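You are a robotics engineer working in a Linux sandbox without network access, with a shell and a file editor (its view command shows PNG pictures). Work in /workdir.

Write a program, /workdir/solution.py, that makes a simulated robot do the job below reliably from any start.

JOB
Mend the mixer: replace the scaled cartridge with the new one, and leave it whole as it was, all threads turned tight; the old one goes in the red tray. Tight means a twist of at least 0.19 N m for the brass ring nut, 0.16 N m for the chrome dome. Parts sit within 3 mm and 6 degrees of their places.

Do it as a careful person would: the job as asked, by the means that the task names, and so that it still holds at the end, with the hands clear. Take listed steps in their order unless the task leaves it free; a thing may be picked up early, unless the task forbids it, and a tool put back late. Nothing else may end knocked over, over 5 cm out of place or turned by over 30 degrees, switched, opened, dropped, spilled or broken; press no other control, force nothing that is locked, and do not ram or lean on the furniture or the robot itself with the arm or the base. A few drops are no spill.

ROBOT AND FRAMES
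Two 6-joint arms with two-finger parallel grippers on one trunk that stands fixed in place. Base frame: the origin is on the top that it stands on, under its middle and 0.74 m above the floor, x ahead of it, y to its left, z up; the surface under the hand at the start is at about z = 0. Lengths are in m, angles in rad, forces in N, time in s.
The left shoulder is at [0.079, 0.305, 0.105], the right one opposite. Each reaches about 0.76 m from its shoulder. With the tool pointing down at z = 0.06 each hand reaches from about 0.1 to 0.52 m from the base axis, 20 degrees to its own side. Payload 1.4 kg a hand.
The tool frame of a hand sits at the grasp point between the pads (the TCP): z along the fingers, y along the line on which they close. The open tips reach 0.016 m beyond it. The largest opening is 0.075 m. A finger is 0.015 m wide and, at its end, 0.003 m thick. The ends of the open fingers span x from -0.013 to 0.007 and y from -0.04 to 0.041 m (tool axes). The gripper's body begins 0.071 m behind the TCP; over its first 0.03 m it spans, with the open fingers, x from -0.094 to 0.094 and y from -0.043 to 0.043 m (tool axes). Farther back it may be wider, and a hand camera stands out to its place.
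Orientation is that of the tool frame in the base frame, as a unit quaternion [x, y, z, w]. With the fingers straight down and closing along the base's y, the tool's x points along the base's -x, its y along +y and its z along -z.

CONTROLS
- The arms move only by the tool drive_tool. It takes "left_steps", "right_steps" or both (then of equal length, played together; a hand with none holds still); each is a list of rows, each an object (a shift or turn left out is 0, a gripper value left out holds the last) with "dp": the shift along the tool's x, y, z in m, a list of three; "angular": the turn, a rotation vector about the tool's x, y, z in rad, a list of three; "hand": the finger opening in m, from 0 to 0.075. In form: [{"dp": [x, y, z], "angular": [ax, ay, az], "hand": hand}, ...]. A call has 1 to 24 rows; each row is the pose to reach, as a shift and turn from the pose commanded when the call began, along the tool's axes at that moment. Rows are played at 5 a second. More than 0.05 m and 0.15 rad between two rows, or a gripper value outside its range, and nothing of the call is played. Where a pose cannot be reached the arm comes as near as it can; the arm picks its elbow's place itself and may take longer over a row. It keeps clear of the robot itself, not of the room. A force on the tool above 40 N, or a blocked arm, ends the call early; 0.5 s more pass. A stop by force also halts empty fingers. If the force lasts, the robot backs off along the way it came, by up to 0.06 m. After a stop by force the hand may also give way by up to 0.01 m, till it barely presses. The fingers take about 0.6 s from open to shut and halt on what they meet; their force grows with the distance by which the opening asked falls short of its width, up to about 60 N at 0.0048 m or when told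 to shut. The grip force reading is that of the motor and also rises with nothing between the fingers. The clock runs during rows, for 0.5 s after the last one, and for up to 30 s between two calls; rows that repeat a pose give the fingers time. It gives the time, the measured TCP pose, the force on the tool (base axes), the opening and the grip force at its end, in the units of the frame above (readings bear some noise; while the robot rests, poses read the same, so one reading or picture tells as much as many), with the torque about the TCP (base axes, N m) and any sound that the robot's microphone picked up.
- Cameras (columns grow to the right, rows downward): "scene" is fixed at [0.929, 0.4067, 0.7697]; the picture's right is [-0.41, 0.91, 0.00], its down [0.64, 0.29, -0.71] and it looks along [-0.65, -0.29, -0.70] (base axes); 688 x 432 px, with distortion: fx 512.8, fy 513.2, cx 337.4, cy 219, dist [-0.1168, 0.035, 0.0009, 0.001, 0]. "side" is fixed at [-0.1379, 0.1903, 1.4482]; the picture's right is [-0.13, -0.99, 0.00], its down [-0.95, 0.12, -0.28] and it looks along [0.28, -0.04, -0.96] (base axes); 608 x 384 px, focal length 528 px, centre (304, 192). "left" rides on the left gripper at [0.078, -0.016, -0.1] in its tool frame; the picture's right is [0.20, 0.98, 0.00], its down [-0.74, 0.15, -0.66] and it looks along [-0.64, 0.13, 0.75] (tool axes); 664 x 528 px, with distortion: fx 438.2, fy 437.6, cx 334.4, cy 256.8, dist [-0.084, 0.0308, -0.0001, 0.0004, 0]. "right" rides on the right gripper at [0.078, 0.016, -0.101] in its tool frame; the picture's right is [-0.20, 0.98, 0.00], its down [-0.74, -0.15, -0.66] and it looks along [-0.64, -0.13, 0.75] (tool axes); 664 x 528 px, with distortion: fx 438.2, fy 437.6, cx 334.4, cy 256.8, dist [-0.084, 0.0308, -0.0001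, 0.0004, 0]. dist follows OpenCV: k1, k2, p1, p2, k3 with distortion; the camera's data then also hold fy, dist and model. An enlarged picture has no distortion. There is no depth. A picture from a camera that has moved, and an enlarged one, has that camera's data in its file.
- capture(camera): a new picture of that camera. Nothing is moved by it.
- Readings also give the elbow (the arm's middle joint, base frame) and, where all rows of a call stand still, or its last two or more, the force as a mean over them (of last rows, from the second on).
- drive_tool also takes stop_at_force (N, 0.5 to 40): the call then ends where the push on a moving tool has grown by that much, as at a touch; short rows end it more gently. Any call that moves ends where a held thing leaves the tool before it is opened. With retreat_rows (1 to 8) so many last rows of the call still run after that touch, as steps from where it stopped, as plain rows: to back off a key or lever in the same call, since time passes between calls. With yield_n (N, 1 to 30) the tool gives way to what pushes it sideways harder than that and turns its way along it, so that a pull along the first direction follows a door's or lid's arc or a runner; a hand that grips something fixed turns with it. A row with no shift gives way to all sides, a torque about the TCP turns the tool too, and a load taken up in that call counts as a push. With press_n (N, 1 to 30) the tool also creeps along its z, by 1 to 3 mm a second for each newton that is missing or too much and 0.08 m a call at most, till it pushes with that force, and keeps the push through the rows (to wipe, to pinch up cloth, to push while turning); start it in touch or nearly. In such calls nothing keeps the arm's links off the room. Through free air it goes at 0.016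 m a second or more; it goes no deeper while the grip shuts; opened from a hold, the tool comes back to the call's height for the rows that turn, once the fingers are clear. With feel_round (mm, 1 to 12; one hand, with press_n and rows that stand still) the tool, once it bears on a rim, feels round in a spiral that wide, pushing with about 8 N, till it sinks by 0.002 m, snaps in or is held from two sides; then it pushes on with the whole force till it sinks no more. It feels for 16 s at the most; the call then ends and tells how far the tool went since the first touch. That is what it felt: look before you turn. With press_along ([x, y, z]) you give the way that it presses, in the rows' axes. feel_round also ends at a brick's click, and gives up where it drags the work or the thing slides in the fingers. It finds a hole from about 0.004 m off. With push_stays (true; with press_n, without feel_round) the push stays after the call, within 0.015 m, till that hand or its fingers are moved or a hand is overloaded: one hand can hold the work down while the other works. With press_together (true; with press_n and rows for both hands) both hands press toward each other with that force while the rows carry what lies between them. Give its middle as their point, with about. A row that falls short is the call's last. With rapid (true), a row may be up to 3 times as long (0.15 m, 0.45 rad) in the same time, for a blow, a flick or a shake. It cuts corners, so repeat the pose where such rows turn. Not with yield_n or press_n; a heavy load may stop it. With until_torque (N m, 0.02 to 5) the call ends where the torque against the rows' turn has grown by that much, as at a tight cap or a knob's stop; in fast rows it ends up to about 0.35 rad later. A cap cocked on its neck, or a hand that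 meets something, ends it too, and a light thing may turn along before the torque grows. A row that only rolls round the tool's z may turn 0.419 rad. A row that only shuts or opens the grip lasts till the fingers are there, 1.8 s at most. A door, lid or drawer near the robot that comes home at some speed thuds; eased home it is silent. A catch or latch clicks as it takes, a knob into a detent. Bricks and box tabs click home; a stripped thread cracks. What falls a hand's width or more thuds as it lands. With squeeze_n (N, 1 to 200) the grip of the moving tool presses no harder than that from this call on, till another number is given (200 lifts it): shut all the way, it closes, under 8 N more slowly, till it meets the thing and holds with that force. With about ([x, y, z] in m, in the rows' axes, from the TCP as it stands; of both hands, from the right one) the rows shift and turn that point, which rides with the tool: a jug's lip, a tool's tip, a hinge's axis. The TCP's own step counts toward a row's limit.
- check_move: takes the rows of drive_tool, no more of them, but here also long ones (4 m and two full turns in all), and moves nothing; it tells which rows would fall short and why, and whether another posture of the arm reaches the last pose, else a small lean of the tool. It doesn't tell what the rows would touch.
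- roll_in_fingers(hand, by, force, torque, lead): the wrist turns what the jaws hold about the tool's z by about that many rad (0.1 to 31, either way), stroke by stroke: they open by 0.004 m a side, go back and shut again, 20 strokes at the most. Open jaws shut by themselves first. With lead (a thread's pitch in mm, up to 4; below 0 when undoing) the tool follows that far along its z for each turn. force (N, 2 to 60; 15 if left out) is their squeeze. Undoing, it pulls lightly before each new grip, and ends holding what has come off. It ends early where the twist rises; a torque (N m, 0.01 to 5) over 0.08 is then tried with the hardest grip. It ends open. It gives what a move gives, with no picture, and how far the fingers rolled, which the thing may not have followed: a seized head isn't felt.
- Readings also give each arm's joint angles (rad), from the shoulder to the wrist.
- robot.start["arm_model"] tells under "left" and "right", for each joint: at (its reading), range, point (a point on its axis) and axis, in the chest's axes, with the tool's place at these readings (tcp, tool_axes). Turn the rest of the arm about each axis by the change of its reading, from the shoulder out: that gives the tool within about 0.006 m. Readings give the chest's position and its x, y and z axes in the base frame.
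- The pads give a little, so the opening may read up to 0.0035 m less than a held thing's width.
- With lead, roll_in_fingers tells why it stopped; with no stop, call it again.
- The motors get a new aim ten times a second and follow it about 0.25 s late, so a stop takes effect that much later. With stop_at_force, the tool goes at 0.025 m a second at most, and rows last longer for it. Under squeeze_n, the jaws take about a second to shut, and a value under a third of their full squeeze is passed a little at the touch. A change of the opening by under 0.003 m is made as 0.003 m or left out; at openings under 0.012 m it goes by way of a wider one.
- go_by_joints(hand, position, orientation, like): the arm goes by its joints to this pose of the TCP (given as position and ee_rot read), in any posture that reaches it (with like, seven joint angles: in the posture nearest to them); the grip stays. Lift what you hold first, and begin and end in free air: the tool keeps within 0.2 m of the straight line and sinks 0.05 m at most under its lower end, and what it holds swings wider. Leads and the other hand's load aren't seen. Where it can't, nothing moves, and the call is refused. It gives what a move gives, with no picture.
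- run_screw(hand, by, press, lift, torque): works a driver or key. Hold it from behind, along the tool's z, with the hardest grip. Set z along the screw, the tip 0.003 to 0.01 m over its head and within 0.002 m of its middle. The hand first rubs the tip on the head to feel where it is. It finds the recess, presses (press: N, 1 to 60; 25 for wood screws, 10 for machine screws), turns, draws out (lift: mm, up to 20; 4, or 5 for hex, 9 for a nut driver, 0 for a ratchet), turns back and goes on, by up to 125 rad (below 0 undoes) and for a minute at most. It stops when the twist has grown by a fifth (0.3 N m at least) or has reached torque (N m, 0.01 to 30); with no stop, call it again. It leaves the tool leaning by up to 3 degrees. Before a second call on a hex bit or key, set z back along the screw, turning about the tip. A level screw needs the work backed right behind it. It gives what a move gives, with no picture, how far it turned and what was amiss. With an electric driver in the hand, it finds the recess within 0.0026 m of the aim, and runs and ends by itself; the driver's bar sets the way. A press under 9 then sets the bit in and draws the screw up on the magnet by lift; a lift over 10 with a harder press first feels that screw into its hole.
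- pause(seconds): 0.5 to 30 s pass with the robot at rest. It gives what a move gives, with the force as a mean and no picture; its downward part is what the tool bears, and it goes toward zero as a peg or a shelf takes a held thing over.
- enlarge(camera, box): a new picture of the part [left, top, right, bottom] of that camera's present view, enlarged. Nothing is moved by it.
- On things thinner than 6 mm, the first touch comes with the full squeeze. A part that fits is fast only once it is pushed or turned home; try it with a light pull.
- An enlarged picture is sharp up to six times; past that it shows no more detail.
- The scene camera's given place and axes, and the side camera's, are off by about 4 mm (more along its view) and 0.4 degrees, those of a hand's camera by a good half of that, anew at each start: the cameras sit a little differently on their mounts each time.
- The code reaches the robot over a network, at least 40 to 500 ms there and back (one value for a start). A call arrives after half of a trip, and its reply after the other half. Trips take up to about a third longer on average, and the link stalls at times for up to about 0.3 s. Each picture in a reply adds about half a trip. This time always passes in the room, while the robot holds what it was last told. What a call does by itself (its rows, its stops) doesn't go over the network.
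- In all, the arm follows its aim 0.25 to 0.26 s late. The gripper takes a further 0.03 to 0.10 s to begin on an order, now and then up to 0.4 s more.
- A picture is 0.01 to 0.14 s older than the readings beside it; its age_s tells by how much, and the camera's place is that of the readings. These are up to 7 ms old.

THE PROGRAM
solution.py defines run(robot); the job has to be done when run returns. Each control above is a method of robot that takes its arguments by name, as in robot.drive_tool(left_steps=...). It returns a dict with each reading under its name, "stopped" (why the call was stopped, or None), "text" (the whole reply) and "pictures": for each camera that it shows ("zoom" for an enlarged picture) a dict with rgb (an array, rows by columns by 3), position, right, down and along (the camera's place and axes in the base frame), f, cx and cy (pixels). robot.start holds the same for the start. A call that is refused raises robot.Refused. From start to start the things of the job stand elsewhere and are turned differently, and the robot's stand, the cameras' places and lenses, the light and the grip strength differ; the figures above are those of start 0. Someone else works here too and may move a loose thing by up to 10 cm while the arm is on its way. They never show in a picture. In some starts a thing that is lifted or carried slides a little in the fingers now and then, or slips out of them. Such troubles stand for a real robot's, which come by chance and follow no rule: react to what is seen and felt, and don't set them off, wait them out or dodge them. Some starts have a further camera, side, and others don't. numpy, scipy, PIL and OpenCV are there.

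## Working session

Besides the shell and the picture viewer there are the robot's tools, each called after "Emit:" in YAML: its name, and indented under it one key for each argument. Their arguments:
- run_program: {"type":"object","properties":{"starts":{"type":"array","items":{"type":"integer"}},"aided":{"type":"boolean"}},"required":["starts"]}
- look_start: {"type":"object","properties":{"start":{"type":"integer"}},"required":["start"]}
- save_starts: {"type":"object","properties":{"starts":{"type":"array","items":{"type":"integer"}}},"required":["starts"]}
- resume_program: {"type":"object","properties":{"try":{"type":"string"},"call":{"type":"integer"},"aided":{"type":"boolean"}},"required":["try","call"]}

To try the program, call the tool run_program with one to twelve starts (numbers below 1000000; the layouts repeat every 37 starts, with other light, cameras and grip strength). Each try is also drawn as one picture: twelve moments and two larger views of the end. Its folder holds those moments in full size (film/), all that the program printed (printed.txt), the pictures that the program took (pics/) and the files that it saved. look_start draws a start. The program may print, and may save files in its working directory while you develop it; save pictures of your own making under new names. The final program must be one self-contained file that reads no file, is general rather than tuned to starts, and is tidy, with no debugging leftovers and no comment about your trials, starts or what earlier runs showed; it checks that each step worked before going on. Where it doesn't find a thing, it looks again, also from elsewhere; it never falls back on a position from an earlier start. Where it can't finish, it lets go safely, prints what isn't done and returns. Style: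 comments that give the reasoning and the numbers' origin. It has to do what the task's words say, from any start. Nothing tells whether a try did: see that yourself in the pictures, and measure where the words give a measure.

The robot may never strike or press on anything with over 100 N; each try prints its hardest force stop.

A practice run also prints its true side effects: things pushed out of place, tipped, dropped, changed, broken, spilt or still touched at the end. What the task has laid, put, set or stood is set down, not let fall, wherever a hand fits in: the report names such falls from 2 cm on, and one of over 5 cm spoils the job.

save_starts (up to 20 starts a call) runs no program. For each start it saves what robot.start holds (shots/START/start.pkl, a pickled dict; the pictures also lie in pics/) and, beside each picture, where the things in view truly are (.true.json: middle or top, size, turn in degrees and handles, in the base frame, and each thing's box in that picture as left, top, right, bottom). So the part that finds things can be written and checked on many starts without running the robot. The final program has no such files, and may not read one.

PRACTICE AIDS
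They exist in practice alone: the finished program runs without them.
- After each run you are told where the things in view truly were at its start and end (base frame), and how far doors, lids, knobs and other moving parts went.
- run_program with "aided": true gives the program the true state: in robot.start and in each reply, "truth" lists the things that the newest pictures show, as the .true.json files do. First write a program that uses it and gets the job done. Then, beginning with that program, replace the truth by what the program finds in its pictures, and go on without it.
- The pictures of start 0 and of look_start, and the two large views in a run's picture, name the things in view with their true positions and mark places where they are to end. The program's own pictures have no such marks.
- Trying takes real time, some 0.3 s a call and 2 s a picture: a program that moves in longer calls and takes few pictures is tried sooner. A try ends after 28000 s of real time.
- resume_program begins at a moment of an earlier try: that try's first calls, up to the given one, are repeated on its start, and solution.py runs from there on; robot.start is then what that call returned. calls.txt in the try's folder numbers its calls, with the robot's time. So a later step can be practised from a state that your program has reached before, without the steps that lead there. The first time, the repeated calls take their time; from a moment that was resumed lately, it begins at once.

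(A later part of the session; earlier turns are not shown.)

```bash
cd /workdir && cat src/p5_bench.py
```

```text
# ---------------------------------------------------------------------------- the bench

HOVER = 0.05                            # how far above a grip the hand stops to look
HIGH = 0.07                             # only what rests on the mixer has its middle above this
PAD = np.array([0.0, 0.0, 8 * MM])      # the point between the pads that is put on a part's axis
CIRCLE = np.radians(np.arange(0, 360, 15))
QUARTERS = CIRCLE[::6]
# How a part can rest other than upright: on its side, or upside down.  The small angles are
# those by which it tips till its flange and its body, or its cap and its handle, both bear.
TOPPLED = {'cartridge': [turn([0, math.pi / 2, 0])],
           'nut': [turn([0, math.pi / 2 + 0.12, 0]), turn([0, math.pi, 0])],
           'dome': [turn([0, math.pi / 2, 0]), turn([0, math.pi, 0])],
           'lever': [turn([0, math.pi + 0.06, 0]),
                     *[turn([0, 0.13, 0]) @ turn([side * math.pi / 2, 0, 0]) for side in (-1, 1)]]}
# Heights of a part's bottom, in mm: where it can first catch on the mixer as it comes down,
# and where it comes to rest; for the nut and the dome that is on the start of the thread.
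CATCHES = {'cartridge': 118.0, 'nut': 133.5, 'dome': 130.0, 'lever': 149.5}
RESTS = {'cartridge': 76.5, 'nut': 117.5, 'dome': 120.0, 'lever': 136.0}
SURE = 0.4      # a part that is there has 0.45 to 0.75 of its edges borne out, chance gives 0.35
PLAIN, LIKELY = 0.5, 0.35      # `match` scores 0.45 to 0.7 on the part itself, under 0.4 on another


def is_endwise(grip):
    """Whether the fingers shut along the part's axis."""
    return abs(grip.R[2, 1]) > 0.7


class Part(Thing):
    """A part of the mixer: its width where it is gripped, and how low the finger tips may go."""

    def __init__(self, name, kind, width, tips, colour=None):
        super().__init__(name, ROUND_CARTRIDGE if kind == 'cartridge' else assembly(kind))
        self.kind, self.width, self.tips, self.colour = kind, width * MM, tips * MM, colour
        self.round = kind in ('dome', 'nut')
        self.centre = self.shape.corners[:, 2].max() / 2 * UP
        self.heart = self.centre + [0.02 * (kind == 'lever'), 0, 0]     # the middle of its bulk
        self.reach = 0.09 if kind == 'lever' else 0.055                 # how much a search looks at
        self.keyed = True       # whether its turn about its own axis is known

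    @property
    def upright(self):
        return self.pose.tilt < 0.6

    @property
    def middle(self):
        return self.pose(self.centre)

    def width_at(self, grip):
        """What the fingers shut on: a cartridge's body, neck or stem; a lever's cap either way."""
        if self.kind != 'cartridge':
            return 26 * MM if is_endwise(grip) else self.width
        height = grip(PAD)[2]
        return 35 * MM if height < 36 * MM else 24 * MM if height < 57 * MM else self.width

    def opening(self, grip):
        """How far the fingers open for a grip: wide, but no wider than needed round a lying part."""
        askew = 0.2 if self.kind == 'lever' else abs(grip.R[2, 1])
        return min(OPEN, self.width_at(grip) + (26 * MM if self.upright else 13 * MM + 24 * MM * askew))

    def attitudes(self):
        """Rotations 15 degrees apart: all there are, but the lever only pitched, not rolled askew."""
        if self.kind == 'lever':
            ways = [turn([0, pitch, 0]) for pitch in np.radians([*range(-30, 91, 15), *range(135, 226, 15)])]
            ways += [turn([0, pitch, 0]) @ R for R in TOPPLED['lever'][1:] for pitch in (-0.26, 0, 0.26)]
            return [turn(yaw * UP) @ R for R in ways for yaw in CIRCLE]
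        return [turn(yaw * UP) @ turn([0, tilt, 0]) for tilt in CIRCLE[:13]
                for yaw in np.linspace(0, 2 * math.pi, max(1, round(24 * math.sin(tilt))), endpoint=False)]

    def rested(self, R):
        """The pose so turned in which it touches the plane z = 0, its middle over the origin."""
        return Pose([*-(R @ self.centre)[:2], -(self.shape.corners @ R[2]).min()], R)

    def is_like(self, pose, other):
        turned = pose.offset(other)[1] > 0.5 if self.kind == 'lever' else pose.R[:, 2] @ other.R[:, 2] < 0.92
        return not turned and gap(pose(self.heart), other(self.heart)) < 12 * MM

    def trust(self, views, pose, score):
        """A score of its edges, lowered if the part has a colour of its own and that does not show."""
        inside = pose(0.75 * self.shape.probes + 0.25 * self.centre)

        def share(colour):
            hits = [view.sample(view.colours[colour], view.project(inside))[view.sees(inside)] for view in views]
            return sum(map(np.sum, hits)) / (sum(map(len, hits)) + 1)
        if self.colour:
            return score + np.interp(share(self.colour), [0.1, 0.35], [-0.2, 0.1])
        return score - 0.3 * (self.kind == 'cartridge' and share('blue') > 0.2)


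def flank(view, place, side):
    """How far, in mm, the outline of the new cartridge standing there reaches to that side."""
    _, green, blue = view.tones.transpose(2, 0, 1)
    radii = np.arange(15.5, 22, 0.25)
    points = place + (radii[:, None, None] * heading(side) + np.arange(8, 33)[:, None] * UP) * MM
    # Clipped, so that the board, its wooden rim and the table all look alike behind the blue.
    blueness = np.maximum(view.sample(blue - green, view.project(points)), 0.03)
    drops = -np.gradient(blueness.mean(1))[None]
    return best_peaks(radii, drops, (drops > 0.4 * drops.max()) * radii)[0][0]


class Bench:
    """Finds the things on the table, and keeps track of them."""

    def __init__(self, arm):
        self.arm = arm
        self.foot = arm.kin.points[0] * [1, 1, 0]
        self.mixer, self.tray = Thing('mixer', assembly('mixer')), Thing('red tray', TRAY)
        self.lever = Part('lever', 'lever', 44.5, 4.5)
        self.dome = Part('chrome dome', 'dome', 46, 3.5)
        self.nut = Part('ring nut', 'nut', 35.8, 8.5, 'brass')
        self.old = Part('scaled cartridge', 'cartridge', 9, 58.5)
        self.new = Part('new cartridge', 'cartridge', 9, 58.5, 'blue')
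        self.mounted = [self.old, self.nut, self.dome, self.lever]
        self.held, self.grip = None, None       # the grip is the tool's pose in the part's frame
        self.lost = None                        # a part whose pose is only a guess
        self.board, self.first_sight = None, None

    def things(self, *but):
        """All that is known to stand about."""
        every = self.mixer, self.tray, self.lever, self.dome, self.nut, self.old, self.new
        return [thing for thing in every if thing.pose and thing is not self.held
                and all(thing.name != other.name for other in but)]

    def load(self, tool):
        """The held part, as a list of none or one thing, when the tool has this pose."""
        return [Thing('load', self.held.shape, tool @ self.grip.inv())] if self.held else []

    def lowest(self, tool):
        hand = Thing('hand', hand_shape(round(self.arm.width / MM), True), tool)
        return min(thing.heights[0] for thing in [hand, *self.load(tool)])

    def ceiling(self):
        """The height above which the hand is clear; a generous one while the mixer's top is unknown."""
        if self.mixer.pose is None or self.lost:
            return 0.22 if self.mixer.pose is None else 0.205
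        # A lever held askew may swing its handle lower on the way than at either end.
        askew = self.held is self.lever and self.grip.R[2, 2] > -0.7
        return max(thing.heights[1] for thing in self.things()) + (40 if askew else 15) * MM

    def level(self, points):
        """Height of the surface under each point."""
        def within(thing, size):
            return (np.abs(thing.pose.inv()(points)[:, :2]) < np.array(size) / 2).all(1)
        return np.select([within(self.mixer, PLATE_SIZE), within(self.tray, TRAY_SIZE), self.board.covers(points)],
                         [PLATE_TOP, TRAY_FLOOR, BOARD_TOP], 0.0)

    def seat(self, part):
        return self.mixer.pose.raised(SEATS[part.kind] * MM)

    # ------------------------------------------------------------------------ looking about

    def aloft(self, tool):
        """A pose above this one, not too near the arm's foot, from which the hand can swing."""
        outward = max(0.0, 0.18 - gap(tool.p, self.foot))
        tool = tool.shifted(outward * heading(self.arm.bearing(tool.p)))
        for _ in range(3):
            tool = self.arm.leaned(tool.raised(max(0.0, self.ceiling() - self.lowest(tool))))
        return tool

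    def rise(self):
        arm = self.arm
        if gap(arm.pose.p, self.foot) < 0.18 and self.lowest(arm.pose) < HOVER / 2:
            arm.move(arm.pose.raised(HOVER))
        if self.lowest(arm.pose) < self.ceiling() - 5 * MM:
            arm.move(self.aloft(arm.pose))

    def outlooks(self, middle, reach, points, seed):
        """Postures aloft from which to look toward a place, and which of the points each shows.

        The hand stays within 0.3 m of its foot, for tall things may stand behind the board.
        """
        arm, floor = self.arm, self.ceiling() + 10 * MM
        spread = math.atan2(reach, gap(middle, self.foot))

        def allowed(tool):
            return 0.14 < gap(tool.p, self.foot) < 0.3 and floor < self.lowest(tool) < floor + 0.03 + reach / 2
        choice = np.concatenate([postures(arm, arm.bearing(middle) + a * spread, 900, seed) for a in (-1, 0, 1)])
        choice, shown = foresee(arm, choice, points, allowed)
        # Few postures show a place near the foot, so more are tried round the best ones.
        best = np.repeat(choice[np.argsort(-shown.sum(1))[:16]], 100, 0)
        more = foresee(arm, np.random.default_rng(seed).normal(best, 0.2), points, allowed)
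        return np.r_[choice, more[0]], np.r_[shown, more[1]]

    def look_over(self, middle, reach, count, seed=0):
        """Pictures that between them cover a patch of the table.  The hand must be aloft."""
        cells = middle * [1, 1, 0] + level_shifts(reach, reach / 7)
        cells = cells[[gap(c, middle) < reach and gap(c, self.foot) > 0.07 and c[0] > self.foot[0] for c in cells]]
        chosen = covering(*self.outlooks(middle, reach, cells, seed), count)
        return [self.look_from(q) for q in tour(self.arm.q, chosen)]

    def look_round(self, point, radius, seed=0):
        """Enlarged pictures of a place, from three sides as unlike as may be.  The hand must be aloft."""
        marks = point + 0.6 * radius * np.array([heading(yaw) for yaw in CIRCLE[::3]])
        choice, shown = self.outlooks(point, 0.1, marks, seed)
        eyes = np.array([(self.arm.pose_at(q) @ self.arm.mount).p for q in choice]).reshape(-1, 3)
        if point[2] < HIGH:
            stack = Thing('stack', self.stack(), self.mixer.pose)
            shown &= ~np.array([stack.hides(eye, marks) for eye in eyes], bool).reshape(shown.shape)
        good = shown.sum(1) >= max([1, *np.sort(shown.sum(1))[-20:][:1]])
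        chosen = spread_out(choice[good], unit(eyes[good] - point), 3)
        return [self.look_from(q, point, radius) for q in tour(self.arm.q, chosen)]

    def look_from(self, q, at=None, radius=0.0):
        self.arm.swing(q)
        return self.arm.look(at, radius)

    def is_on_top(self, point):
        return gap(point, self.mixer.pose.p) < 0.06 and point[2] > HIGH

    def survey(self):
        """Calibrate the camera and the arm, and find the board, the mixer and the tray."""
        arm, views = self.arm, []
        middle = self.foot + 0.24 * heading(0)
        for seed in range(3):
            views += self.look_over(middle, 0.3 + 0.05 * seed, 4, seed)
            fit_mount(arm, views)
            pose, score = (plan := Plan(views, middle, 0.6, BOARD_TOP)).rectangle(
                1.1 * plan.share('green') - 0.1, BOARD_SIZE)
            if score > 0.45:
                break
        else:
            raise GiveUp('the green board is not to be seen')
        self.board = Landmark(BOARD_SIZE, BOARD_TOP, True, pose)
        calibrate(arm, views, [self.board], (150, 150, 80, 40, 20, 8))
        plate = self.find_plate(views)
        marks = plate(np.r_[box((-0.08, 0.08), (-0.06, 0.06), (PLATE_TOP,)), [0.163 * UP]])
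        choice, shown = foresee(arm, postures(arm, arm.bearing(plate.p), 7000, 0), marks, lambda tool: (
            0.215 < tool.p[2] < 0.3 and 0.14 < gap(tool.p, self.foot) < gap(plate.p, self.foot) + 0.03), 12)
        # The postures should differ in every joint; the roll counts less, for it varies most.
        choice = choice[shown.sum(1) >= 4]
        views += [self.look_from(q) for q in tour(arm.q, spread_out(choice, choice * [1, 1, 1, 2, 1, 0.4], 12))]
        calibrate(arm, views, [self.board], (100, 50, 20, 8))
        self.find_mixer(views)
        plate = Landmark(PLATE_SIZE, PLATE_TOP, False, standing(self.mixer.pose.p * [1, 1, 0], self.mixer.pose.yaw))
        # What stands on the plate hides some of its edges, and the plate some of the board's.
        bulk = Shape(*SOLIDS['mixer'][1:], box((-78, 78), (-58, 58), (10, 16)))
        others = [Thing('bulk', bulk, plate.pose), *self.mounted]
        if calibrate(arm, views, [self.board, plate], (14, 8, 4, 3, 2.5), others) < 0.5:
            raise GiveUp('the arm cannot be calibrated: the pictures do not agree')
        self.move_mixer(plate.pose)
        self.find_tray(views)
        # Edges that were there from the first count against a find; green that has gone, for it.
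        plan = self.chart(views)
        self.first_sight = 1.5 * plan.busy(0.06) - 0.25 * plan.share('green')
        self.new.pose, self.lost = next(self.sightings(self.new, views), None), None

    def find_plate(self, views):
        """The mixer's base plate shows as a gap in the board's green."""
        plan = Plan(views, self.board.pose.p, 0.35, BOARD_TOP)
        bare = np.clip(1 - 3 * plan.share('green') - 3 * plan.share('red'), -1, 1)
        pose, score = plan.rectangle(bare * self.board.covers(plan.cells, -5 * MM), PLATE_SIZE)
        if score < 0.3:
            raise GiveUp('the mixer is not to be seen on the board')
        return pose

    def stack(self):
        """The mixer with all that is on it, as one shape."""
        return assembly('mixer', *[part.kind for part in self.mounted])

    def find_mixer(self, views):
        """The plate gives the mixer's place, and the spout which way it faces."""
        plate = self.find_plate(views)
        poses = [plate.turned(yaw * UP) for yaw in np.radians([-3, 0, 3, 177, 180, 183])]
        pose = scan(views[-6:], self.stack(), poses, level_shifts(18 * MM, 3 * MM), 3 * MM)[0][1]
        self.move_mixer(refine(views[-6:], self.stack(), pose, level_freedom(5 * MM, 1 * MM, 0.05))[0])

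    def move_mixer(self, pose):
        """Take the mixer to stand upright, with its rim where this pose has it."""
        rim = SEATS['dome'] * MM * UP
        self.mixer.pose = standing(pose(rim) - rim, pose.yaw)
        for part in self.mounted:
            part.pose = self.seat(part)

    def find_tray(self, views):
        for seed in range(3):
            plan = Plan(views, self.board.pose.p, 0.5, TRAY_RIM)
            self.tray.pose, score = plan.rectangle(2 * plan.share('red') - 1, TRAY_SIZE)
            if score > 0.75:
                return
            seen = score > 0.2
            views = self.look_over(self.tray.pose.p if seen else self.board.pose.p, 0.12 if seen else 0.4, 4, seed)
        raise GiveUp('the red tray is not to be seen')

    def room_for(self, part, pose):
        """How far a part in this pose would be from all other things."""
        return min(Thing(part.name, part.shape, pose).distance(thing) for thing in self.things(part))

    # ------------------------------------------------------------------------ searching

    def chart(self, views):
        """A plan of the table, at the height of a lying part's middle."""
        return Plan(views, self.board.pose.p, 0.46, 12 * MM, self.level)

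    def places(self, part, views, near):
        """Where something has come since the survey, or the part's colour shows; likeliest first."""
        plan = self.chart(views)
        plan.seen &= [self.shown(view, plan.cells, part) for view in views]
        evidence = plan.busy(0) - 0.25 * plan.share('green') - self.first_sight - 0.1
        if part.colour:
            evidence += 0.6 * plan.share(part.colour) - 0.1
        blobs = [(math.sqrt(weight) / (0.1 + gap(point, near)), point)
                 for weight, point in plan.blobs(np.where(plan.seen.any(0), evidence, -0.1))
                 if weight > 0.3 and gap(point, self.foot) < 0.5]
        return [point + part.centre / 4 for _, point in sorted(blobs, key=lambda blob: -blob[0])]

    def is_threaded(self, part, pose):
        """Whether a part in this pose sits in or round the mixer's top."""
        axis = self.mixer.pose((RESTS[part.kind] + CATCHES[part.kind]) / 2 * MM * UP) + part.centre
        return np.all(np.abs(pose(part.centre) - axis) < [0.01, 0.01, 0.025])

    def is_borne(self, part, pose):
        """Whether a part in this pose would touch something, without being in it."""
        if self.is_threaded(part, pose):
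            return pose.tilt < 0.9
        points = pose(part.shape.probes)
        return abs(min(np.min(points[:, 2] - self.level(points)), self.room_for(part, pose))) < 10 * MM

    def recognise(self, part, views, place):
        """The pose about that place in which the part best fits the pictures, and its score."""
        others, guesses = self.things(part), []
        poses = [Pose(place - R @ part.heart, R) for R in part.attitudes()]
        if place[2] < HIGH:
            floor = self.level(place[None])[0]
            poses = [pose.raised(floor - pose(part.shape.corners)[:, 2].min()) for pose in poses]
        for _, pose in sweep(views, part.shape, poses, place, part.reach / 2, 0.012 if place[2] < HIGH else 0.024):
            if len(guesses) < 8 and not any(part.is_like(pose, guess) for guess in guesses) and self.is_borne(part, pose):
                guesses.append(pose)
        if self.is_on_top(place):
            # The sweep takes the whole outline to show, which it does not in or on the mixer.
            poses = [self.mixer.pose.raised(z * MM) for z in np.arange(RESTS[part.kind], CATCHES[part.kind] + 2, 2)]
            guesses += [scan(views, part.shape, poses, level_shifts(4 * MM, 2 * MM), 2 * MM, others)[0][1]]
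        fits = [match(views, part.shape, pose, others) for pose in guesses]
        return max([(part.trust(views, pose, score), pose) for pose, score in fits] + [(0.0, None)],
                   key=lambda fit: fit[0])

    def sightings(self, part, views=None):
        """Poses at which a part may be: where it was, then what searches near and far bring up."""
        if part.pose and part is not self.lost:
            yield part.pose
        self.lost, near = part, part.middle if part.pose else self.board.pose.p
        for seed, (middle, reach) in enumerate([(near, 0.18), (self.board.pose.p, 0.4)] * 2):
            self.rise()
            self.arm.fingers(OPEN)
            if seed or not views:
                views = self.look_over(middle, reach, round(2 + 12 * reach), seed)
            places, fits = self.places(part, views, near)[:2 + seed], []
            if self.is_on_top(near):
                rest = self.mixer.pose.raised((RESTS[part.kind] + CATCHES[part.kind]) / 2 * MM)
                places[1:1] = [rest(part.heart), self.mixer.pose([0.065, 0, 0.095])]
            for place in places:
                if close := self.look_round(place, part.reach, seed):
                    fits.append(self.recognise(part, close, place))
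                    if fits[-1][0] > PLAIN:
                        break
            score, pose = max(fits + [(0.0, None)], key=lambda fit: fit[0])
            if score > LIKELY:
                part.keyed = part is not self.new
                yield self.settled(part, pose)

    def settled(self, part, pose):
        """A measured pose, put right where it is near one in which the part rests on the surface."""
        for R in (np.eye(3), *TOPPLED[part.kind]):
            up = R[2]
            if part is not self.lever:
                up = turn(math.atan2(pose.R[2, 1], pose.R[2, 0]) * UP) @ [math.hypot(*up[:2]), 0, up[2]]
            level = pose.turned(np.cross(pose.R @ up, UP), pose(part.heart))
            points = level(part.shape.probes)
            height = np.min(points[:, 2] - self.level(points))
            if (pose.R @ up)[2] > math.cos(0.12) and abs(height) < 10 * MM:
                return level.raised(-height)
        return pose

    # ------------------------------------------------------------------------ looking closely

    def rests(self, part, pose):
        """Whether a part in this pose lies on the surface in one of the ways in which it can rest."""
        lowest = pose(part.shape.corners)[:, 2].min() - self.level(pose(part.centre)[None])[0]
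        ups = [R[2] for R in (np.eye(3), *TOPPLED[part.kind])]
        if part.kind == 'lever':
            return abs(lowest) < 6 * MM and any(up @ pose.R[2] > math.cos(0.1) for up in ups)
        return abs(lowest) < 6 * MM and any(abs(math.acos(up[2]) - pose.tilt) < 0.1 for up in ups)

    def measure(self, part, view):
        """Update a loose part's pose from a close picture; False if it is not there."""
        others, pose = self.things(part), part.pose
        freedom = level_freedom(3 * MM, 0.7 * MM, 0.06)
        if self.rests(part, pose):
            pose = pose.raised(self.level(part.middle[None])[0] - part.heights[0])
        else:
            freedom[3:5, 3:5] = 0.05 * np.eye(2)
        turns = [-0.12, -0.06, 0, 0.06, 0.12]
        if abs(pose.R[2, 2]) > 0.9 and part is not self.lever:
            turns, freedom[5] = [0], 0.0
        poses = [pose.turned(yaw * UP, part.middle) for yaw in turns]
        pose = scan([view], part.shape, poses, level_shifts(9 * MM, 1.5 * MM), 1.5 * MM, others)[0][1]
        pose, share = refine([view], part.shape, pose, freedom, others)
        if part.trust([view], pose, share) > SURE:
            part.pose = pose
        return part.pose is pose

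    def measure_mixer(self, view):
        """Update the mixer's pose, as seen from near where the hand is to work; False if it is gone."""
        others = self.load(view.tool) + self.things(self.mixer, *self.mounted)
        pose = standing(self.mixer.pose.p * [1, 1, 0], self.mixer.pose.yaw)
        pose = scan([view], self.stack(), [pose], level_shifts(6 * MM, 1.5 * MM), 1.5 * MM, others)[0][1]
        pose, share = refine([view], self.stack(), pose, level_freedom(3 * MM, 1 * MM, 0.01), others)
        if share > 0.3:
            self.move_mixer(pose)
        return share > 0.3

    def measure_held(self, view):
        """Update the grip.  Between flat pads a part can only slide in their plane, or spin."""
        shape, guess = self.held.shape, view.tool @ self.grip.inv()
        (x, y, z), pad, still = view.tool.R.T, view.tool(PAD), np.zeros(3)
        freedom = np.array([2 * MM * np.r_[x, still], 0.4 * MM * np.r_[y, still], 1.5 * MM * np.r_[z, still],
                            0.015 * np.r_[np.cross(y, guess.p - pad), y],
                            0.03 * (self.held is self.lever) * np.r_[still, guess.R[:, 2]]])
        pose, share = refine([view], shape, guess, freedom)
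        poses = [guess.turned(pitch * y, pad) for pitch in np.arange(-0.48, 0.5, 0.06)]
        shifts = level_shifts(12 * MM, 1.5 * MM) @ np.array([x, z, y])
        slid, slid_share = refine([view], shape, scan([view], shape, poses, shifts, 1.5 * MM)[0][1], 2 * freedom)
        self.grip = (slid if slid_share > share + 0.06 else pose).inv() @ view.tool
        return max(share, slid_share) > 0.3

    def measure_stem(self, part, view):
        """Find an upright cartridge's turn, up to a quarter, from its square stem."""
        poses = [standing(part.pose.p, part.pose.yaw + yaw) for yaw in np.radians(np.arange(-44, 46, 2))]
        shifts = level_shifts(2 * MM, 0.5 * MM)
        stem = scan([view], Shape(STEM), poses, shifts, 0.5 * MM, self.things(part))[0][1]
        part.pose = standing(part.pose.p, stem.yaw)

    def shown(self, view, points, *but):
        """Which points the picture shows, past the hand, its load and the things about."""
        shown = view.sees(points, 3, 4 * MM)
        for thing in self.load(view.tool) + self.things(*but):
            shown &= ~thing.hides(view.camera.p, points, 5 * MM)
        return shown

    def is_clear(self, view, spot):
        """Whether the picture shows nothing but the board round a spot, as far as it shows it."""
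        cells = spot + level_shifts(25 * MM, 5 * MM)
        cells = cells[self.shown(view, cells)]
        return view.sample(view.colours['green'], view.project(cells)).sum() >= 0.9 * len(cells)

    def tray_stayed(self, view):
        """Whether the picture shows red where the tray should be, and none just round it."""
        local = level_shifts(0.12, 4 * MM) + BOARD_TOP * UP
        cells, eye = self.tray.pose(local), self.tray.pose.inv()(view.camera.p)
        inner, edge, outer = (TRAY_HULL.hides(eye, local, grown * MM) for grown in (-6, 6, 25))
        shown, red = self.shown(view, cells, self.tray), view.sample(view.colours['red'], view.project(cells)) > 0
        return all(right[shown & zone].sum() > 0.92 * (shown & zone).sum()
                   for right, zone in ((red, inner), (~red, outer & ~edge)))
```

```bash
cd /workdir && sed -n 1,380p src/p6_job.py
```

```text
# ---------------------------------------------------------------------------- the job

LEAD = 1.5 * MM         # pitch of both threads
STROKE = 1.6            # a stroke turns the hand this far to each side of the arm's bearing
WAIST = {'cartridge': 16.0, 'nut': 5.0, 'dome': 4.0, 'lever': 11.0}   # mm up a toppled part's axis
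TURNS = {'nut': 3.0, 'dome': 1.5}
TIGHT = {'nut': 0.19, 'dome': 0.16}


def hold(point, yaw, lean):
    """The tool pose that has the pads on a point."""
    tool = pointing_down(point, yaw, lean)
    return tool.shifted(-tool.R @ PAD)


def tips_below(lean):
    """How far the finger tips reach below the pads' middle."""
    return (TIP - PAD[2]) * math.cos(lean) + 6.5 * MM * abs(math.sin(lean))


def upright_hold(part, yaw, lean, higher=0.0):
    """The hold on an upright part that takes the finger tips as low as they may go."""
    return part.pose @ hold((part.tips + higher + tips_below(lean)) * UP, yaw - part.pose.yaw, lean)


def slant(grip):
    """How far a hand on the lever has come round from its top, over the back of its cap."""
    return wrap(math.atan2(grip.R[0, 2], -grip.R[2, 2]) - math.pi / 2) + math.pi / 2


def needs_dragging(grip):
    """Whether a lever so held can be righted by its handle's tip, but not by the wrist alone."""
    return not is_endwise(grip) and (1.0 if grip.R[1, 1] > 0 else 0.7) < slant(grip) < 2.75


def best_of(options, merit):
    """The best option, by a merit of up to 1; the longer the search, the less will do."""
    best = 0.0, None
    for tried, option in enumerate(options):
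        best = max(best, (merit(option), option), key=lambda entry: entry[0])
        if best[0] >= max(0.95 - tried / 200, 0.01):
            break
    return best[1]


class Job(Bench):
    """Takes the mixer apart and puts it together again."""

    def __init__(self, arm):
        super().__init__(arm)
        self.done = []
        self.failed = []        # holds that came to nothing

    # ------------------------------------------------------------------------ getting about

    def travel(self, tool):
        """Up, across and down again to a pose in free air."""
        self.rise()
        q = self.arm.joints_for(self.aloft(tool))
        if q is None:
            raise Mishap('a place is out of reach')
        self.arm.swing(q)
        self.arm.move(tool)

    def leeway(self, tool, opening, obstacles):
        """How well a pose suits the arm: 1 with room to spare all round, 0 or less if not at all."""
        q = self.arm.joints_for(tool)
        if q is None or self.arm.kin.room(q).min() < self.arm.SPARE - 0.01:
            return -1.0
        hand = Thing('hand', hand_shape(round(opening / MM), True), tool)
        points = tool(hand.shape.probes)
        # The finger tips may come close to the surface; the rest of the hand should not.
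        heights = points[:, 2] - self.level(points) + 10 * MM * (hand.shape.probes[:, 2] > -45 * MM)
        clearance = min(heights.min(), self.arm.clearance(q, tool, hand.shape) - 6 * MM,
                        *[hand.distance(thing) for thing in obstacles])
        # Nothing is known of what stands behind the board, so the hand rather keeps out of there.
        across = self.board.pose.R[:, 1] * np.sign((self.board.pose.p - self.foot) @ self.board.pose.R[:, 1])
        beyond = ((points - self.board.pose.p) @ across).max() - BOARD_SIZE[1] / 2
        return min(1.0, clearance / (12 * MM), np.delete(self.arm.kin.room(q), self.arm.PITCH).min() / 0.25,
                   np.interp(beyond, [0.02, 0.1], [1, 0.1]))

    def way_up(self, tool):
        """Poses along the way from a hold up to where the hand can swing."""
        hover = self.arm.leaned(tool.raised(HOVER))
        aloft = self.aloft(hover)
        return [tool, tool.toward(hover, 0.5), *[self.arm.leaned(hover.toward(aloft, k / 3)) for k in range(4)]]

    def access(self, tool, part, opening=None):
        """The least leeway on the way down to a hold on a part."""
        obstacles = self.things(part, *[self.mixer, *self.mounted] * (part in self.mounted))
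        opening = opening or part.opening(self.grip if part is self.held else part.pose.inv() @ tool)
        leeway = self.leeway(tool, opening, obstacles)
        if leeway <= 0:
            return leeway
        return min(leeway, *[self.leeway(pose, opening, obstacles) for pose in self.way_up(tool)[1:]])

    def is_allowed(self, tool):
        """Near the foot or the trunk, the controller has the last word on whether the hand may go down."""
        far = min(gap(tool.p, self.foot), gap(tool.p, (0, 0))) > 0.22
        return far or self.arm.allows(*self.way_up(tool)[::-1])

    # ------------------------------------------------------------------------ choosing grips

    def holds(self, part):
        """The ways to grip a part where it is, the better ones first."""
        bearing = self.arm.bearing(part.pose.p)
        sides = {'lever': [0, math.pi], 'cartridge': QUARTERS}.get(part.kind, CIRCLE)
        yaws = sorted(part.pose.yaw + np.array(sides), key=lambda yaw: abs(wrap(yaw - bearing)))
        if part.upright:
            return [upright_hold(part, yaw, lean, higher) for higher in (0, 4 * MM)
                    for lean in (0.35, 0.5, 0.2, 0, -0.2) for yaw in yaws]
        axis = part.pose.R[:, 2]
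        waist = part.pose(WAIST[part.kind] * MM * UP)
        if part is self.lever:
            return self.cap_holds(part, waist)
        if axis[2] < -0.8:
            return [hold(waist, yaw, lean) for lean in (0.85, 0.35, 0, -0.3) for yaw in yaws]
        # In a tight spot the hand may come askew and tilted; the pads then square the part up.
        return [hold(waist, math.atan2(-axis[1], -axis[0]) + end + askew, lean).turned(tilt * axis, waist)
                for askew in (0, 0.25, -0.25, 0.42, -0.42) for tilt in (0, 0.28, -0.28)
                for lean in (0, 0.38, -0.3) for end in (0, math.pi)]

    def cap_holds(self, lever, waist):
        """Holds on a toppled lever: across its cap or, if it lies on its side, on the cap's faces."""
        across = lever.pose.R[:, 1]
        if abs(across[2]) > 0.7:
            across, waist = lever.pose.R[:, 2], lever.pose(lever.centre * 0.83) + 8 * MM * UP
        tools = []
        for lean in (0.35, 0, 0.6, -0.25, -0.5, 0.85):
            for y in (across, -across):
                yaw = math.atan2(-y[0], y[1])
                tool = hold(waist, yaw, lean).turned(math.asin(y[2]) * heading(yaw), waist)
                hand = Thing('hand', hand_shape(round(lever.width_at(lever.pose.inv() @ tool) / MM) + 8, True), tool)
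                tools += [tool] * bool(hand.distance(lever) > 1 * MM)
        return tools

    def home(self, part, grip):
        """Where a part so gripped would sit in the mixer; a round one is turned to suit the arm."""
        seat = self.seat(part)
        if part.round:
            yaw = (seat @ grip @ pointing_down((0, 0, 0), 0).inv()).yaw
            seat = seat.turned((self.arm.bearing(seat.p) - yaw) * UP)
        return seat

    def entry(self, part, grip):
        """The tool pose that holds a part upright, just above all that is on the mixer."""
        seat = self.home(part, grip)
        top = max(thing.heights[1] for thing in [self.mixer, *self.mounted] if thing is not part)
        return seat.raised(top + 6 * MM - seat.p[2]) @ grip

    def suits_mixer(self, part, grip):
        """Whether a part can be fitted, or taken off, with this grip."""
        home = self.home(part, grip) @ grip
        hand = Thing('hand', hand_shape(round(part.width / MM)), home)
        return (grip.R[2, 2] < -0.8 and part.width_at(grip) == part.width
                and min(self.arm.room(self.entry(part, grip)), self.arm.room(home)) > self.arm.SPARE
                and all(hand.distance(thing) > 0 for thing in [self.mixer, *self.mounted] if thing is not part))

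    def useful_holds(self, part):
        """The holds that get a part into the mixer, or turn it a quarter of the way to upright."""
        axis = part.pose.R[:, 2]
        if part.upright:
            return (tool for tool in self.holds(part) if self.suits_mixer(part, part.pose.inv() @ tool))
        if part is self.lever:
            return (tool for tool in self.holds(part) if slant(part.pose.inv() @ tool) < 2.75)
        if axis[2] < -0.8:
            return (tool for tool in self.holds(part) if tool.R[2, 2] > -0.7)
        # Slanting by 45 degrees from its top end, a grip suits both ways of resting.
        point, lean = (50 * MM, 0.8) if part.kind == 'cartridge' else (14 * MM, 0.87)
        return iter([hold(part.pose(point * UP), math.atan2(-axis[1], -axis[0]), lean)])

    def best_hold(self, part):
        def merit(tool):
            access = self.access(tool, part)
            if any(np.all(np.less(tool.offset(other), (10 * MM, 0.1))) for other in self.failed):
                access /= 100
            return access if access > 0 and self.is_allowed(tool) else 0.0
        return best_of(self.useful_holds(part), merit) or best_of(self.holds(part), merit)

    def attitude(self):
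        """How the held part is best set down: as near upright as the hand can follow it.

        From 0.16 rad off it settles by itself; the squat lever does so from 0.9 rad.
        """
        grip, hand = self.grip, hand_shape(round(self.arm.width / MM), True)
        bulk = hand.corners[hand.corners[:, 2] < -45 * MM]
        axis = grip.R[:, 0] if is_endwise(grip) else grip.R[:, 1]
        tilts = (0.3, 0.6, 0.75) if self.held is self.lever else (math.pi / 2, math.pi / 2 + 0.1)
        for tilt in (0, 0.08, 0.16, *tilts, math.pi):
            pose = min((self.held.rested(turn(way * tilt * axis)) for way in (1, -1)),
                       key=lambda pose: (pose @ grip).R[2, 2])
            if (pose @ grip)(bulk)[:, 2].min() > 7 * MM:
                break
        return pose

    def turns_at(self, spot):
        """Poses for the held part at a spot, those first that are easiest on the wrist."""
        attitude = self.attitude()
        poses = [standing(spot, yaw) @ attitude for yaw in CIRCLE]
        return sorted(poses, key=lambda pose: -self.arm.room(pose @ self.grip))

    def spots(self, avoid):
        """Free places on the board; first those with most room, near the mixer and at an easy reach."""
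        reach = np.array(BOARD_SIZE) / 2 - 40 * MM
        cells = self.board.pose(grid(np.linspace(-1, 1, 19) * reach[0], np.linspace(-1, 1, 7) * reach[1], [BOARD_TOP]))
        taken = np.concatenate([thing.pose(thing.shape.probes) for thing in self.things()] + [np.reshape(avoid, (-1, 3))])
        room = np.linalg.norm((cells[:, None] - taken)[..., :2], axis=2).min(1)
        cost = [0.5 * gap(cell, self.mixer.pose.p) + abs(gap(cell, self.foot) - 0.27) for cell in cells]
        order = np.argsort(cost - 3 * np.minimum(room, 0.08))
        return cells[order][room[order] > 45 * MM]

    def parking(self, avoid):
        """A free pose on the board for the held part, from which it can be taken on with ease."""
        part = self.held

        def merit(pose):
            there = copy.copy(part)
            there.pose = pose
            room = self.room_for(part, pose) / (45 * MM)
            if room < 0.4 or (now := self.access(pose @ self.grip, part)) <= 0:
                return 0.0
            later = [self.access(tool, there) for tool in islice(self.useful_holds(there), 1 if there.upright else 4)]
            return min(room, now, max([0.05, *later]))
        pose = best_of((pose for spot in self.spots(avoid) for pose in self.turns_at(spot)[:14]), merit)
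        if pose is None:
            raise GiveUp(f'there is no free place for the {part.name}')
        return pose

    # ------------------------------------------------------------------------ picking and placing

    def close_on(self, part, width, squeeze=200):
        """Shut the fingers; the pads give a little, so the opening may read a little low."""
        if not -4 * MM < self.arm.fingers(0, squeeze) - width < 4 * MM:
            raise Mishap(f'the fingers missed the {part.name}')
        self.held_width = self.arm.width

    def take(self, part, grip):
        """Note a part as held.  The pads have centred it, and turned its axis into their plane."""
        pose, pad = grip.inv(), grip.inv()(grip(PAD) * UP)
        if not is_endwise(grip):
            axis = pose.R[:, 2]
            pose = pose.turned(math.asin(axis[1]) * unit(np.cross([0, 1, 0], axis)), pad).shifted([0, -pad[1], 0])
        self.held, self.grip, self.lost = part, pose.inv(), None
        if part in self.mounted:
            self.mounted.remove(part)

    def mount(self, part):
        """Note a part as being on the mixer."""
        self.mounted.append(part)
        part.pose, self.lost = self.seat(part), None

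    def holding(self):
        return self.held is not None and self.arm.width > self.held_width - 5 * MM

    def let_go(self):
        part, arm = self.held, self.arm
        part.pose = arm.pose @ self.grip.inv()
        arm.ease()
        self.held = None
        arm.fingers(part.opening(self.grip))

    def still_holding(self):
        if not self.holding():
            raise Mishap(f'the {self.held.name} slipped out of the fingers')

    def look_at_held(self):
        self.still_holding()
        view = self.arm.look()
        if not self.measure_held(view):
            raise Mishap(f'the {self.held.name} is not in the fingers as it should be')
        return view

    def pick(self, part, tool):
        """Grip a loose part and lift it; False if it is not where it was taken to be."""
        arm, grip = self.arm, part.pose.inv() @ tool
        self.failed.append(tool)
        self.rise()
        arm.fingers(part.opening(grip))
        self.travel(tool.raised(HOVER))
        if not self.measure(part, arm.look()):
            return False
        tool = part.pose @ grip
        arm.move(tool.raised(25 * MM))
        arm.settle(tool, 1 * MM)
        try:
            self.close_on(part, part.width_at(grip))
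        except Mishap:
            arm.fingers(part.opening(grip))
            return False
        grip = part.pose.inv() @ arm.pose
        if part.round and self.is_on_top(part.pose.p) and not self.comes_free():
            self.mount(part)
            raise Mishap(f'the {part.name} is caught on its thread')
        self.take(part, grip)
        self.failed.clear()
        arm.move(arm.pose.raised(HOVER), step=0.015)
        return True

    def set_down(self, pose, free=8 * MM):
        """Lower the held part from its hover till it bears on the surface, and let go."""
        arm, part = self.arm, self.held
        arm.move((pose @ self.grip).raised(free), step=0.015)
        arm.press((pose @ self.grip).raised(-2 * MM), 3 * MM)
        self.still_holding()
        self.let_go()
        part.pose = standing(pose(part.centre) * [1, 1, 0] + (pose(part.shape.corners)[:, 2].min()) * UP,
                             pose.yaw) if pose.tilt < 0.8 else pose
        if is_endwise(self.grip):
            arm.move(arm.pose @ Pose([0, 0, -0.035]), step=0.01)    # one finger is under it
        arm.move(arm.pose.raised(HOVER), step=0.015)

    def park(self):
        """Set the held part down on a free place on the board."""
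        part, taken = self.held, []
        self.rise()
        self.still_holding()
        if part is self.lever and needs_dragging(self.grip) and self.drag_upright():
            return
        for _ in range(8):
            pose = self.parking(taken)
            spot = pose(part.centre) * [1, 1, 0] + BOARD_TOP * UP
            if self.is_allowed(pose @ self.grip):
                self.travel((pose @ self.grip).raised(HOVER))
                self.still_holding()
                view = self.arm.look()
                known = self.measure_held(view)
                clear = known and self.is_clear(view, spot)
                if clear or not known or len(taken) > 2:
                    # Unless all is as expected, the surface is felt for all the way down.
                    return self.set_down(pose, 8 * MM if clear else HOVER)
            taken.append(spot)
        raise GiveUp('the board is too crowded')

    def drag(self, end):
        """The lever's pose and the tool's, as it is righted on its way to this pose on the board.

        The hand leans till the handle hangs 0.45 rad past the vertical, and stands it on its tip.
        As the hand then sinks and backs away, the tip trails and turns the cap between the pads.
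        """
        way, pad = np.sign(self.grip.R[1, 1]), self.grip(PAD)
        lean = np.clip(slant(self.grip) - 1.2, 0.35, 1.35)

        def path(share):
            pose = end @ self.lever.rested(turn([0, (1 - share) * (slant(self.grip) - lean), 0]))
            pose = pose.shifted((end(pad + [0.085 * (1 - share) ** 2, 0, 0]) - pose(pad)) * [1, 1, 0])
            return pose, hold(pose(pad), end.yaw + (way < 0) * math.pi, way * (lean + share * (0.35 - lean)))
        return path

    def drag_upright(self):
        """Right the held lever on a free stretch of the board; False if there is none."""
        arm, lever = self.arm, self.lever

        def merit(end):
            if not self.board.covers(end([[0.14, 0, 0]]), -10 * MM)[0] or arm.room(self.drag(end)(0)[1]) < 0.1:
                return 0.0
            stages = [self.drag(end)(share) for share in np.linspace(0, 1, 5)]
            room = min(self.room_for(lever, pose) for pose, _ in stages) / (45 * MM)
            return room > 0.4 and min(room, self.access(stages[0][1], lever), self.access(stages[-1][1], lever),
                                      *[self.leeway(tool, lever.width, self.things()) for _, tool in stages])
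        end = best_of((standing(spot, yaw) for spot in self.spots([]) for yaw in CIRCLE), merit)
        if end is None:
            return False
        self.travel(self.drag(end)(0)[1].raised(HOVER))
        self.look_at_held()
        path = self.drag(end)
        arm.move(path(0)[1].raised(8 * MM), step=0.015)
        arm.push(path(0)[1], rest=1)
        self.close_on(lever, lever.width, 15)
        arm.arrived(arm.follow(lambda share: path(share)[1], (0.006, 0.05)))
        self.grip = end.inv() @ path(1)[1]
        self.set_down(end, 0.0)
        return True

    def inspect(self, part, yaws, side=None):
        """An enlarged picture of an upright cartridge, with the hand turned to one of these yaws.

        If a side is given, the camera looks past it, along the tangent.  None if there is no room.
        """
```

```bash
cd /workdir && sed -n 380,720p src/p6_job.py
```

```text
        """
        arm = self.arm
        for yaw in sorted(yaws, key=lambda yaw: abs(wrap(yaw - arm.bearing(part.pose.p)))):
            tool = arm.leaned(pointing_down(part.pose.p + 0.02 * heading(yaw) + 0.115 * UP, yaw))
            if side is not None:
                beside = ((tool @ arm.mount).p - part.pose.p) @ heading(side)
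                tool = tool.shifted((17.5 * MM - beside) * heading(side))
            if self.access(tool, part, OPEN) > 0:
                self.travel(tool)
                return arm.look(part.pose(45 * MM * UP), 40 * MM)
        return None

    def read_key(self, part):
        """Find how a standing cartridge is turned; False if it is no longer where it was.

        The rib is square to the stem, and seen side-on it widens the outline from 17.5 to 19.5 mm.
        """
        self.rise()
        self.arm.fingers(OPEN)
        view = self.inspect(part, CIRCLE)
        if view is None:
            return True
        if not self.measure(part, view):
            return False
        self.measure_stem(part, view)
        sides, unseen = part.pose.yaw + QUARTERS, []
        for side in sorted(sides, key=lambda side: -abs(math.sin(side - self.arm.bearing(part.pose.p)))):
            view = self.inspect(part, [side - math.pi / 2, side + math.pi / 2], side)
            if view is None:
                unseen.append(side)
                continue
            if not self.measure(part, view):
                return False
            self.measure_stem(part, view)
            if flank(view, part.pose.p, side) > 18.5:
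                unseen = [side]
                break
        if len(unseen) == 1:
            # The rib is a quarter turn from the cartridge's +x.
            quarters = round(wrap(unseen[0] - part.pose.yaw) / (math.pi / 2)) - 1
            part.pose, part.keyed = part.pose.turned(quarters * math.pi / 2 * UP), True
        return True

    def pick_up(self, part):
        """Get a loose part into the hand from wherever it is, with the most useful grip there is."""
        for part.pose in self.sightings(part):
            if part.keyed or not (part.upright and self.rests(part, part.pose)) or self.read_key(part):
                tool = self.best_hold(part)
                if tool and self.pick(part, tool):
                    return
        raise GiveUp(f'the {part.name} is nowhere to be found where the hand can get at it')

    def fetch(self, part):
        """Get a part into the hand with a grip that suits the mixer, setting it down between grips."""
        for _ in range(6):
            if not self.held:
                self.pick_up(part)
            if part.keyed and self.suits_mixer(part, self.grip):
                return
            self.park()
        raise GiveUp(f'the {part.name} cannot be got into the hand the right way')

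    # ------------------------------------------------------------------------ threads

    def round_axis(self, part, bottom, yaw):
        """The upright hold on a threaded part whose bottom is at this height on the mixer."""
        height = bottom + part.tips + TIP
        return pointing_down(self.mixer.pose.p + height * UP, self.arm.bearing(self.mixer.pose.p) + yaw)

    def stroke(self, part, bottom, start, end, **options):
        """Turn the hand about the mixer's axis, following the thread; returns the yaw reached."""
        def path(share):
            turned = share * (end - start)
            return self.round_axis(part, bottom + LEAD * turned / (2 * math.pi), start + turned)
        self.arm.follow(path, (0.04, 0.135), **options)
        return self.hand_yaw()

    def hand_yaw(self):
        x = self.arm.pose.R[:, 0]
        return wrap(math.atan2(-x[1], -x[0]) - self.arm.bearing(self.mixer.pose.p))

    def regrip(self, part, bottom, yaw):
        """Open the fingers and swing them back round the part."""
        arm = self.arm
        if arm.width < part.width + 10 * MM:
            arm.fingers(part.width + 16 * MM)
        start = self.hand_yaw()
        arm.arrived(arm.follow(lambda share: self.round_axis(part, bottom, start + share * (yaw - start)),
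                               (0.04, 0.38), rest=2, rapid=True))
        if arm.pose.offset(self.round_axis(part, bottom, yaw))[0] > 1.5 * MM:
            arm.settle(self.round_axis(part, bottom, yaw), 1.5 * MM)

    def comes_free(self):
        """Pull lightly: 6 mm of pull moves a free part that far, one still on its thread 1 mm."""
        arm = self.arm
        before, start = arm.pose.p[2], arm.goal
        arm.push(start.raised(6 * MM))
        if arm.pose.p[2] - before > 3 * MM:
            return True
        arm.push(start, rest=1)
        return False

    def unscrew(self, part):
        arm, seat = self.arm, SEATS[part.kind] * MM
        arm.move(self.round_axis(part, seat + 0.03, self.hand_yaw()))
        arm.move(self.round_axis(part, seat, self.hand_yaw()), step=0.01)
        turned = 0.0
        while turned < TURNS[part.kind] + 3:
            bottom = min(seat + turned * LEAD, RESTS[part.kind] * MM)
            self.regrip(part, bottom, -STROKE)
            self.close_on(part, part.width, 40 if turned else 200)
            reached = self.stroke(part, bottom + 0.5 * MM, -STROKE, STROKE)
            turned += max(reached + STROKE, 0.5) / (2 * math.pi)
            part.pose = self.mixer.pose.raised(RESTS[part.kind] * MM)
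            grip = part.pose.inv() @ arm.pose
            if turned > TURNS[part.kind] and self.comes_free():
                arm.fingers(0)
                return self.take(part, grip)
        raise Mishap(f'the {part.name} does not come off its thread')

    def twist(self, part, bottom):
        """Turn on in small steps with the hardest grip; returns the most twist that was felt.

        The wrist's own friction is in the reading, so it is first read with open fingers.
        """
        arm, yaw, most = self.arm, 0.5, 0.0
        self.regrip(part, bottom, yaw + 0.3)
        self.stroke(part, bottom, yaw + 0.3, yaw, rest=2)
        idle = arm.torque[2]
        self.close_on(part, part.width)
        for _ in range(28):
            yaw -= 0.025
            arm.push(self.round_axis(part, bottom - 0.5 * MM, yaw), rest=1)
            most = max(most, arm.torque[2] - idle)
            if most > TIGHT[part.kind] + 0.17:
                break
        arm.ease()
        return most

    def screw_on(self, part):
        """Run a part that rests on its thread's start down, and tighten it."""
        arm, seat, turned = self.arm, SEATS[part.kind] * MM, 0.0
        arm.move(self.round_axis(part, RESTS[part.kind] * MM, self.hand_yaw()), step=0.005)
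        while turned < TURNS[part.kind] + 3:
            bottom = max(RESTS[part.kind] * MM - turned * LEAD, seat)
            self.regrip(part, bottom, STROKE)
            self.close_on(part, part.width, 40)
            reached = self.stroke(part, bottom - 1 * MM, STROKE, -STROKE, until_torque=0.22)
            turned += max(STROKE - reached, 0.5) / (2 * math.pi)
            if arm.stopped and self.twist(part, bottom) > TIGHT[part.kind] + 0.08:
                if turned < TURNS[part.kind] - 0.75:
                    raise Mishap(f'the {part.name} is tight before it is home')
                return arm.fingers(part.width + 16 * MM)
        raise Mishap(f'the {part.name} does not get tight')

    # ------------------------------------------------------------------------ taking apart

    def look_at_mixer(self, tool):
        """Measure the mixer from a pose near this one; find it anew if someone has moved it."""
        for _ in range(3):
            target = self.mixer.pose
            self.travel(self.vantage(tool))
            view = self.look_at_held() if self.held else self.arm.look()
            if self.measure_mixer(view):
                return view
            self.rise()
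            self.find_mixer(self.look_over(self.mixer.pose.p, 0.18, 4))
            tool = self.mixer.pose @ target.inv() @ tool
        raise GiveUp('the mixer is not to be seen clearly')

    def vantage(self, tool):
        """A pose above and a little beside this one, from which the most of the mixer's top shows."""
        view = View(self.arm.robot.start['pictures'][self.arm.side], self.arm)
        top = assembly(self.mounted[-1].kind) if self.mounted else Shape(lathe((23, 110), (23, 118)))
        pose = self.mounted[-1].pose if self.mounted else self.mixer.pose

        def shown(candidate):
            view.tool = candidate
            return len(expected_edges(view, top, pose, self.load(candidate), 3)[0])
        shifts = [reach * heading(yaw) for reach in (0.015, 0.035) for yaw in CIRCLE[::3]]
        return max((self.aloft(tool.shifted(shift)) for shift in shifts), key=shown)

    def pull_off(self, part, grip):
        """Grip a push-fitted part and draw it straight up."""
        arm = self.arm
        tool = part.pose @ grip
        arm.move(tool.raised(0.03))
        arm.settle(tool, 1 * MM)
        self.close_on(part, part.width)
        self.take(part, part.pose.inv() @ arm.pose)
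        arm.arrived(arm.push(arm.goal.raised(self.entry(part, self.grip).p[2] - arm.goal.p[2]), 4 * MM))

    def take_off(self, part):
        """Get a part off the mixer and into the hand."""
        arm = self.arm
        tool = self.best_hold(part)
        if tool is None:
            raise GiveUp('the mixer stands where the hand cannot work on it')
        grip = part.pose.inv() @ tool
        self.rise()
        arm.fingers(part.opening(grip))
        self.look_at_mixer(tool)
        arm.move(self.aloft(part.pose @ grip))
        if part.round:
            self.unscrew(part)
            arm.move(arm.pose.raised(self.entry(part, self.grip).p[2] - arm.pose.p[2]), step=0.008)
        else:
            self.pull_off(part, grip)
        self.still_holding()

    def discard(self):
        """Set the held cartridge down in the middle of the tray."""
        part, moved = self.held, True
        for seed in range(4):
            poses = self.turns_at(self.tray.pose.p + TRAY_FLOOR * UP)
            pose = best_of(poses, lambda pose: self.access(pose @ self.grip, part))
            if pose is None:
                raise GiveUp('the tray is out of reach')
            self.travel((pose @ self.grip).raised(HOVER))
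            if self.tray_stayed(self.look_at_held()) or not moved:
                return self.set_down(pose)
            self.rise()
            before = self.tray.pose.p
            self.find_tray(self.look_over(before, 0.16, 3, seed))
            moved = gap(before, self.tray.pose.p) > 10 * MM
        raise GiveUp('the tray is never where it was seen')

    def remove(self, part):
        if part in self.mounted:
            self.take_off(part)
        else:
            self.pick_up(part)
        if part is self.old:
            self.discard()
        else:
            self.park()

    # ------------------------------------------------------------------------ putting together

    def slide_on(self, part):
        """Lower the held part onto the mixer, as far as it goes with a light push."""
        arm = self.arm
        self.look_at_mixer(self.entry(part, self.grip))
        seat = self.home(part, self.grip)
        arm.move(self.entry(part, self.grip).raised(4 * MM), step=0.015)
        arm.settle(self.entry(part, self.grip), 1 * MM)
        deep = 97.0 if part.kind == 'cartridge' else RESTS[part.kind]
        for x, y, yaw in [(0, 0, 0), (2, 0, 0), (-2, 0, 0), (0, 2, 0), (0, -2, 0), (0, 0, 0.06), (0, 0, -0.06)]:
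            tool = seat.turned(yaw * UP).shifted([x * MM, y * MM, 0]) @ self.grip
            arm.settle(tool.raised((CATCHES[part.kind] + 4 - SEATS[part.kind]) * MM))
            short = arm.press(arm.goal.raised((deep - CATCHES[part.kind] - 6) * MM), 6 * MM)
            self.still_holding()
            if short < 7.5 * MM:
                return
            arm.ease()
        raise Mishap(f'the {part.name} does not go on')

    def thumb_down(self):
        """Press on the lever's cap with the shut finger tips, till it snaps home."""
        arm = self.arm
        arm.move(arm.pose.raised(35 * MM), step=0.015)
        arm.fingers(0)
        cap = self.seat(self.lever)(27.5 * MM * UP)
        tool = arm.leaned(pointing_down(cap + 0.025 * UP, self.arm.bearing(cap), 0.3))
        tool = tool.shifted(cap - tool([3 * MM, 0, TIP]))
        arm.settle(tool.raised(5 * MM))
        arm.press(arm.goal.raised(-22 * MM), 14 * MM, 2 * MM)
        arm.ease()

    def press_home(self, part):
        """Press a push fit 13 mm past its seat: 35 N at most, and the arm is 9 mm short if it is home."""
        arm = self.arm
        home = self.home(part, self.grip) @ self.grip
        short = arm.press(arm.goal.raised(home.p[2] - arm.goal.p[2] - 13 * MM), 12 * MM, 2 * MM)
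        self.still_holding()
        if part is self.new and short > 12 * MM:
            raise Mishap(f'the {part.name} does not go home')

    def fit(self, part):
        arm = self.arm
        if part in self.mounted:
            self.take_off(part)
        self.fetch(part)
        self.slide_on(part)
        if not part.round and 'snap' not in arm.heard:
            self.press_home(part)
        self.let_go()
        self.mount(part)
        if part.round:
            self.screw_on(part)
        if part is self.lever and 'snap' not in arm.heard:
            self.thumb_down()
        arm.move(arm.pose.raised(0.03), step=0.01)
        if part is self.lever:
            self.look_at_mixer(arm.pose)

    # ------------------------------------------------------------------------ the whole job

    def recover(self):
        """After a mishap, get the hand empty and clear, so that the next try starts afresh."""
        arm, part = self.arm, self.held
        arm.ease()
        if self.holding():
            if self.is_on_top(arm.pose.p):
                arm.push(arm.pose.raised(max(0.0, self.entry(part, self.grip).p[2] - arm.pose.p[2])), 4 * MM)
            if part is self.new:
                part.keyed = False
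            self.park()
        elif part:
            part.pose, self.held, self.lost = arm.pose @ self.grip.inv(), None, part
            arm.move(arm.pose.raised(0.03), step=0.01)
        else:
            arm.fingers(min(OPEN, arm.width + 20 * MM))
        self.rise()

    def persist(self, step, part):
        for attempt in range(6):
            try:
                if attempt:
                    self.recover()
                return step(part)
            except Mishap as mishap:
                print(f'Trying again: {mishap}.')
        raise GiveUp(f'the {part.name} gave trouble time and again')

    def mend(self):
        arm = self.arm
        if self.board is None:
            arm.move(arm.pose.raised(15 * MM))
            arm.move(arm.pose.raised(0.25 - arm.pose.p[2]))
            self.survey()
        steps = [(self.remove, part) for part in (self.lever, self.dome, self.nut, self.old)]
        steps += [(self.fit, part) for part in (self.new, self.nut, self.dome, self.lever)]
        for step, part in steps[len(self.done):]:
            self.persist(step, part)
            self.done.append(part.name)


def run(robot):
    Job(Arm(robot, 'left')).mend()
```

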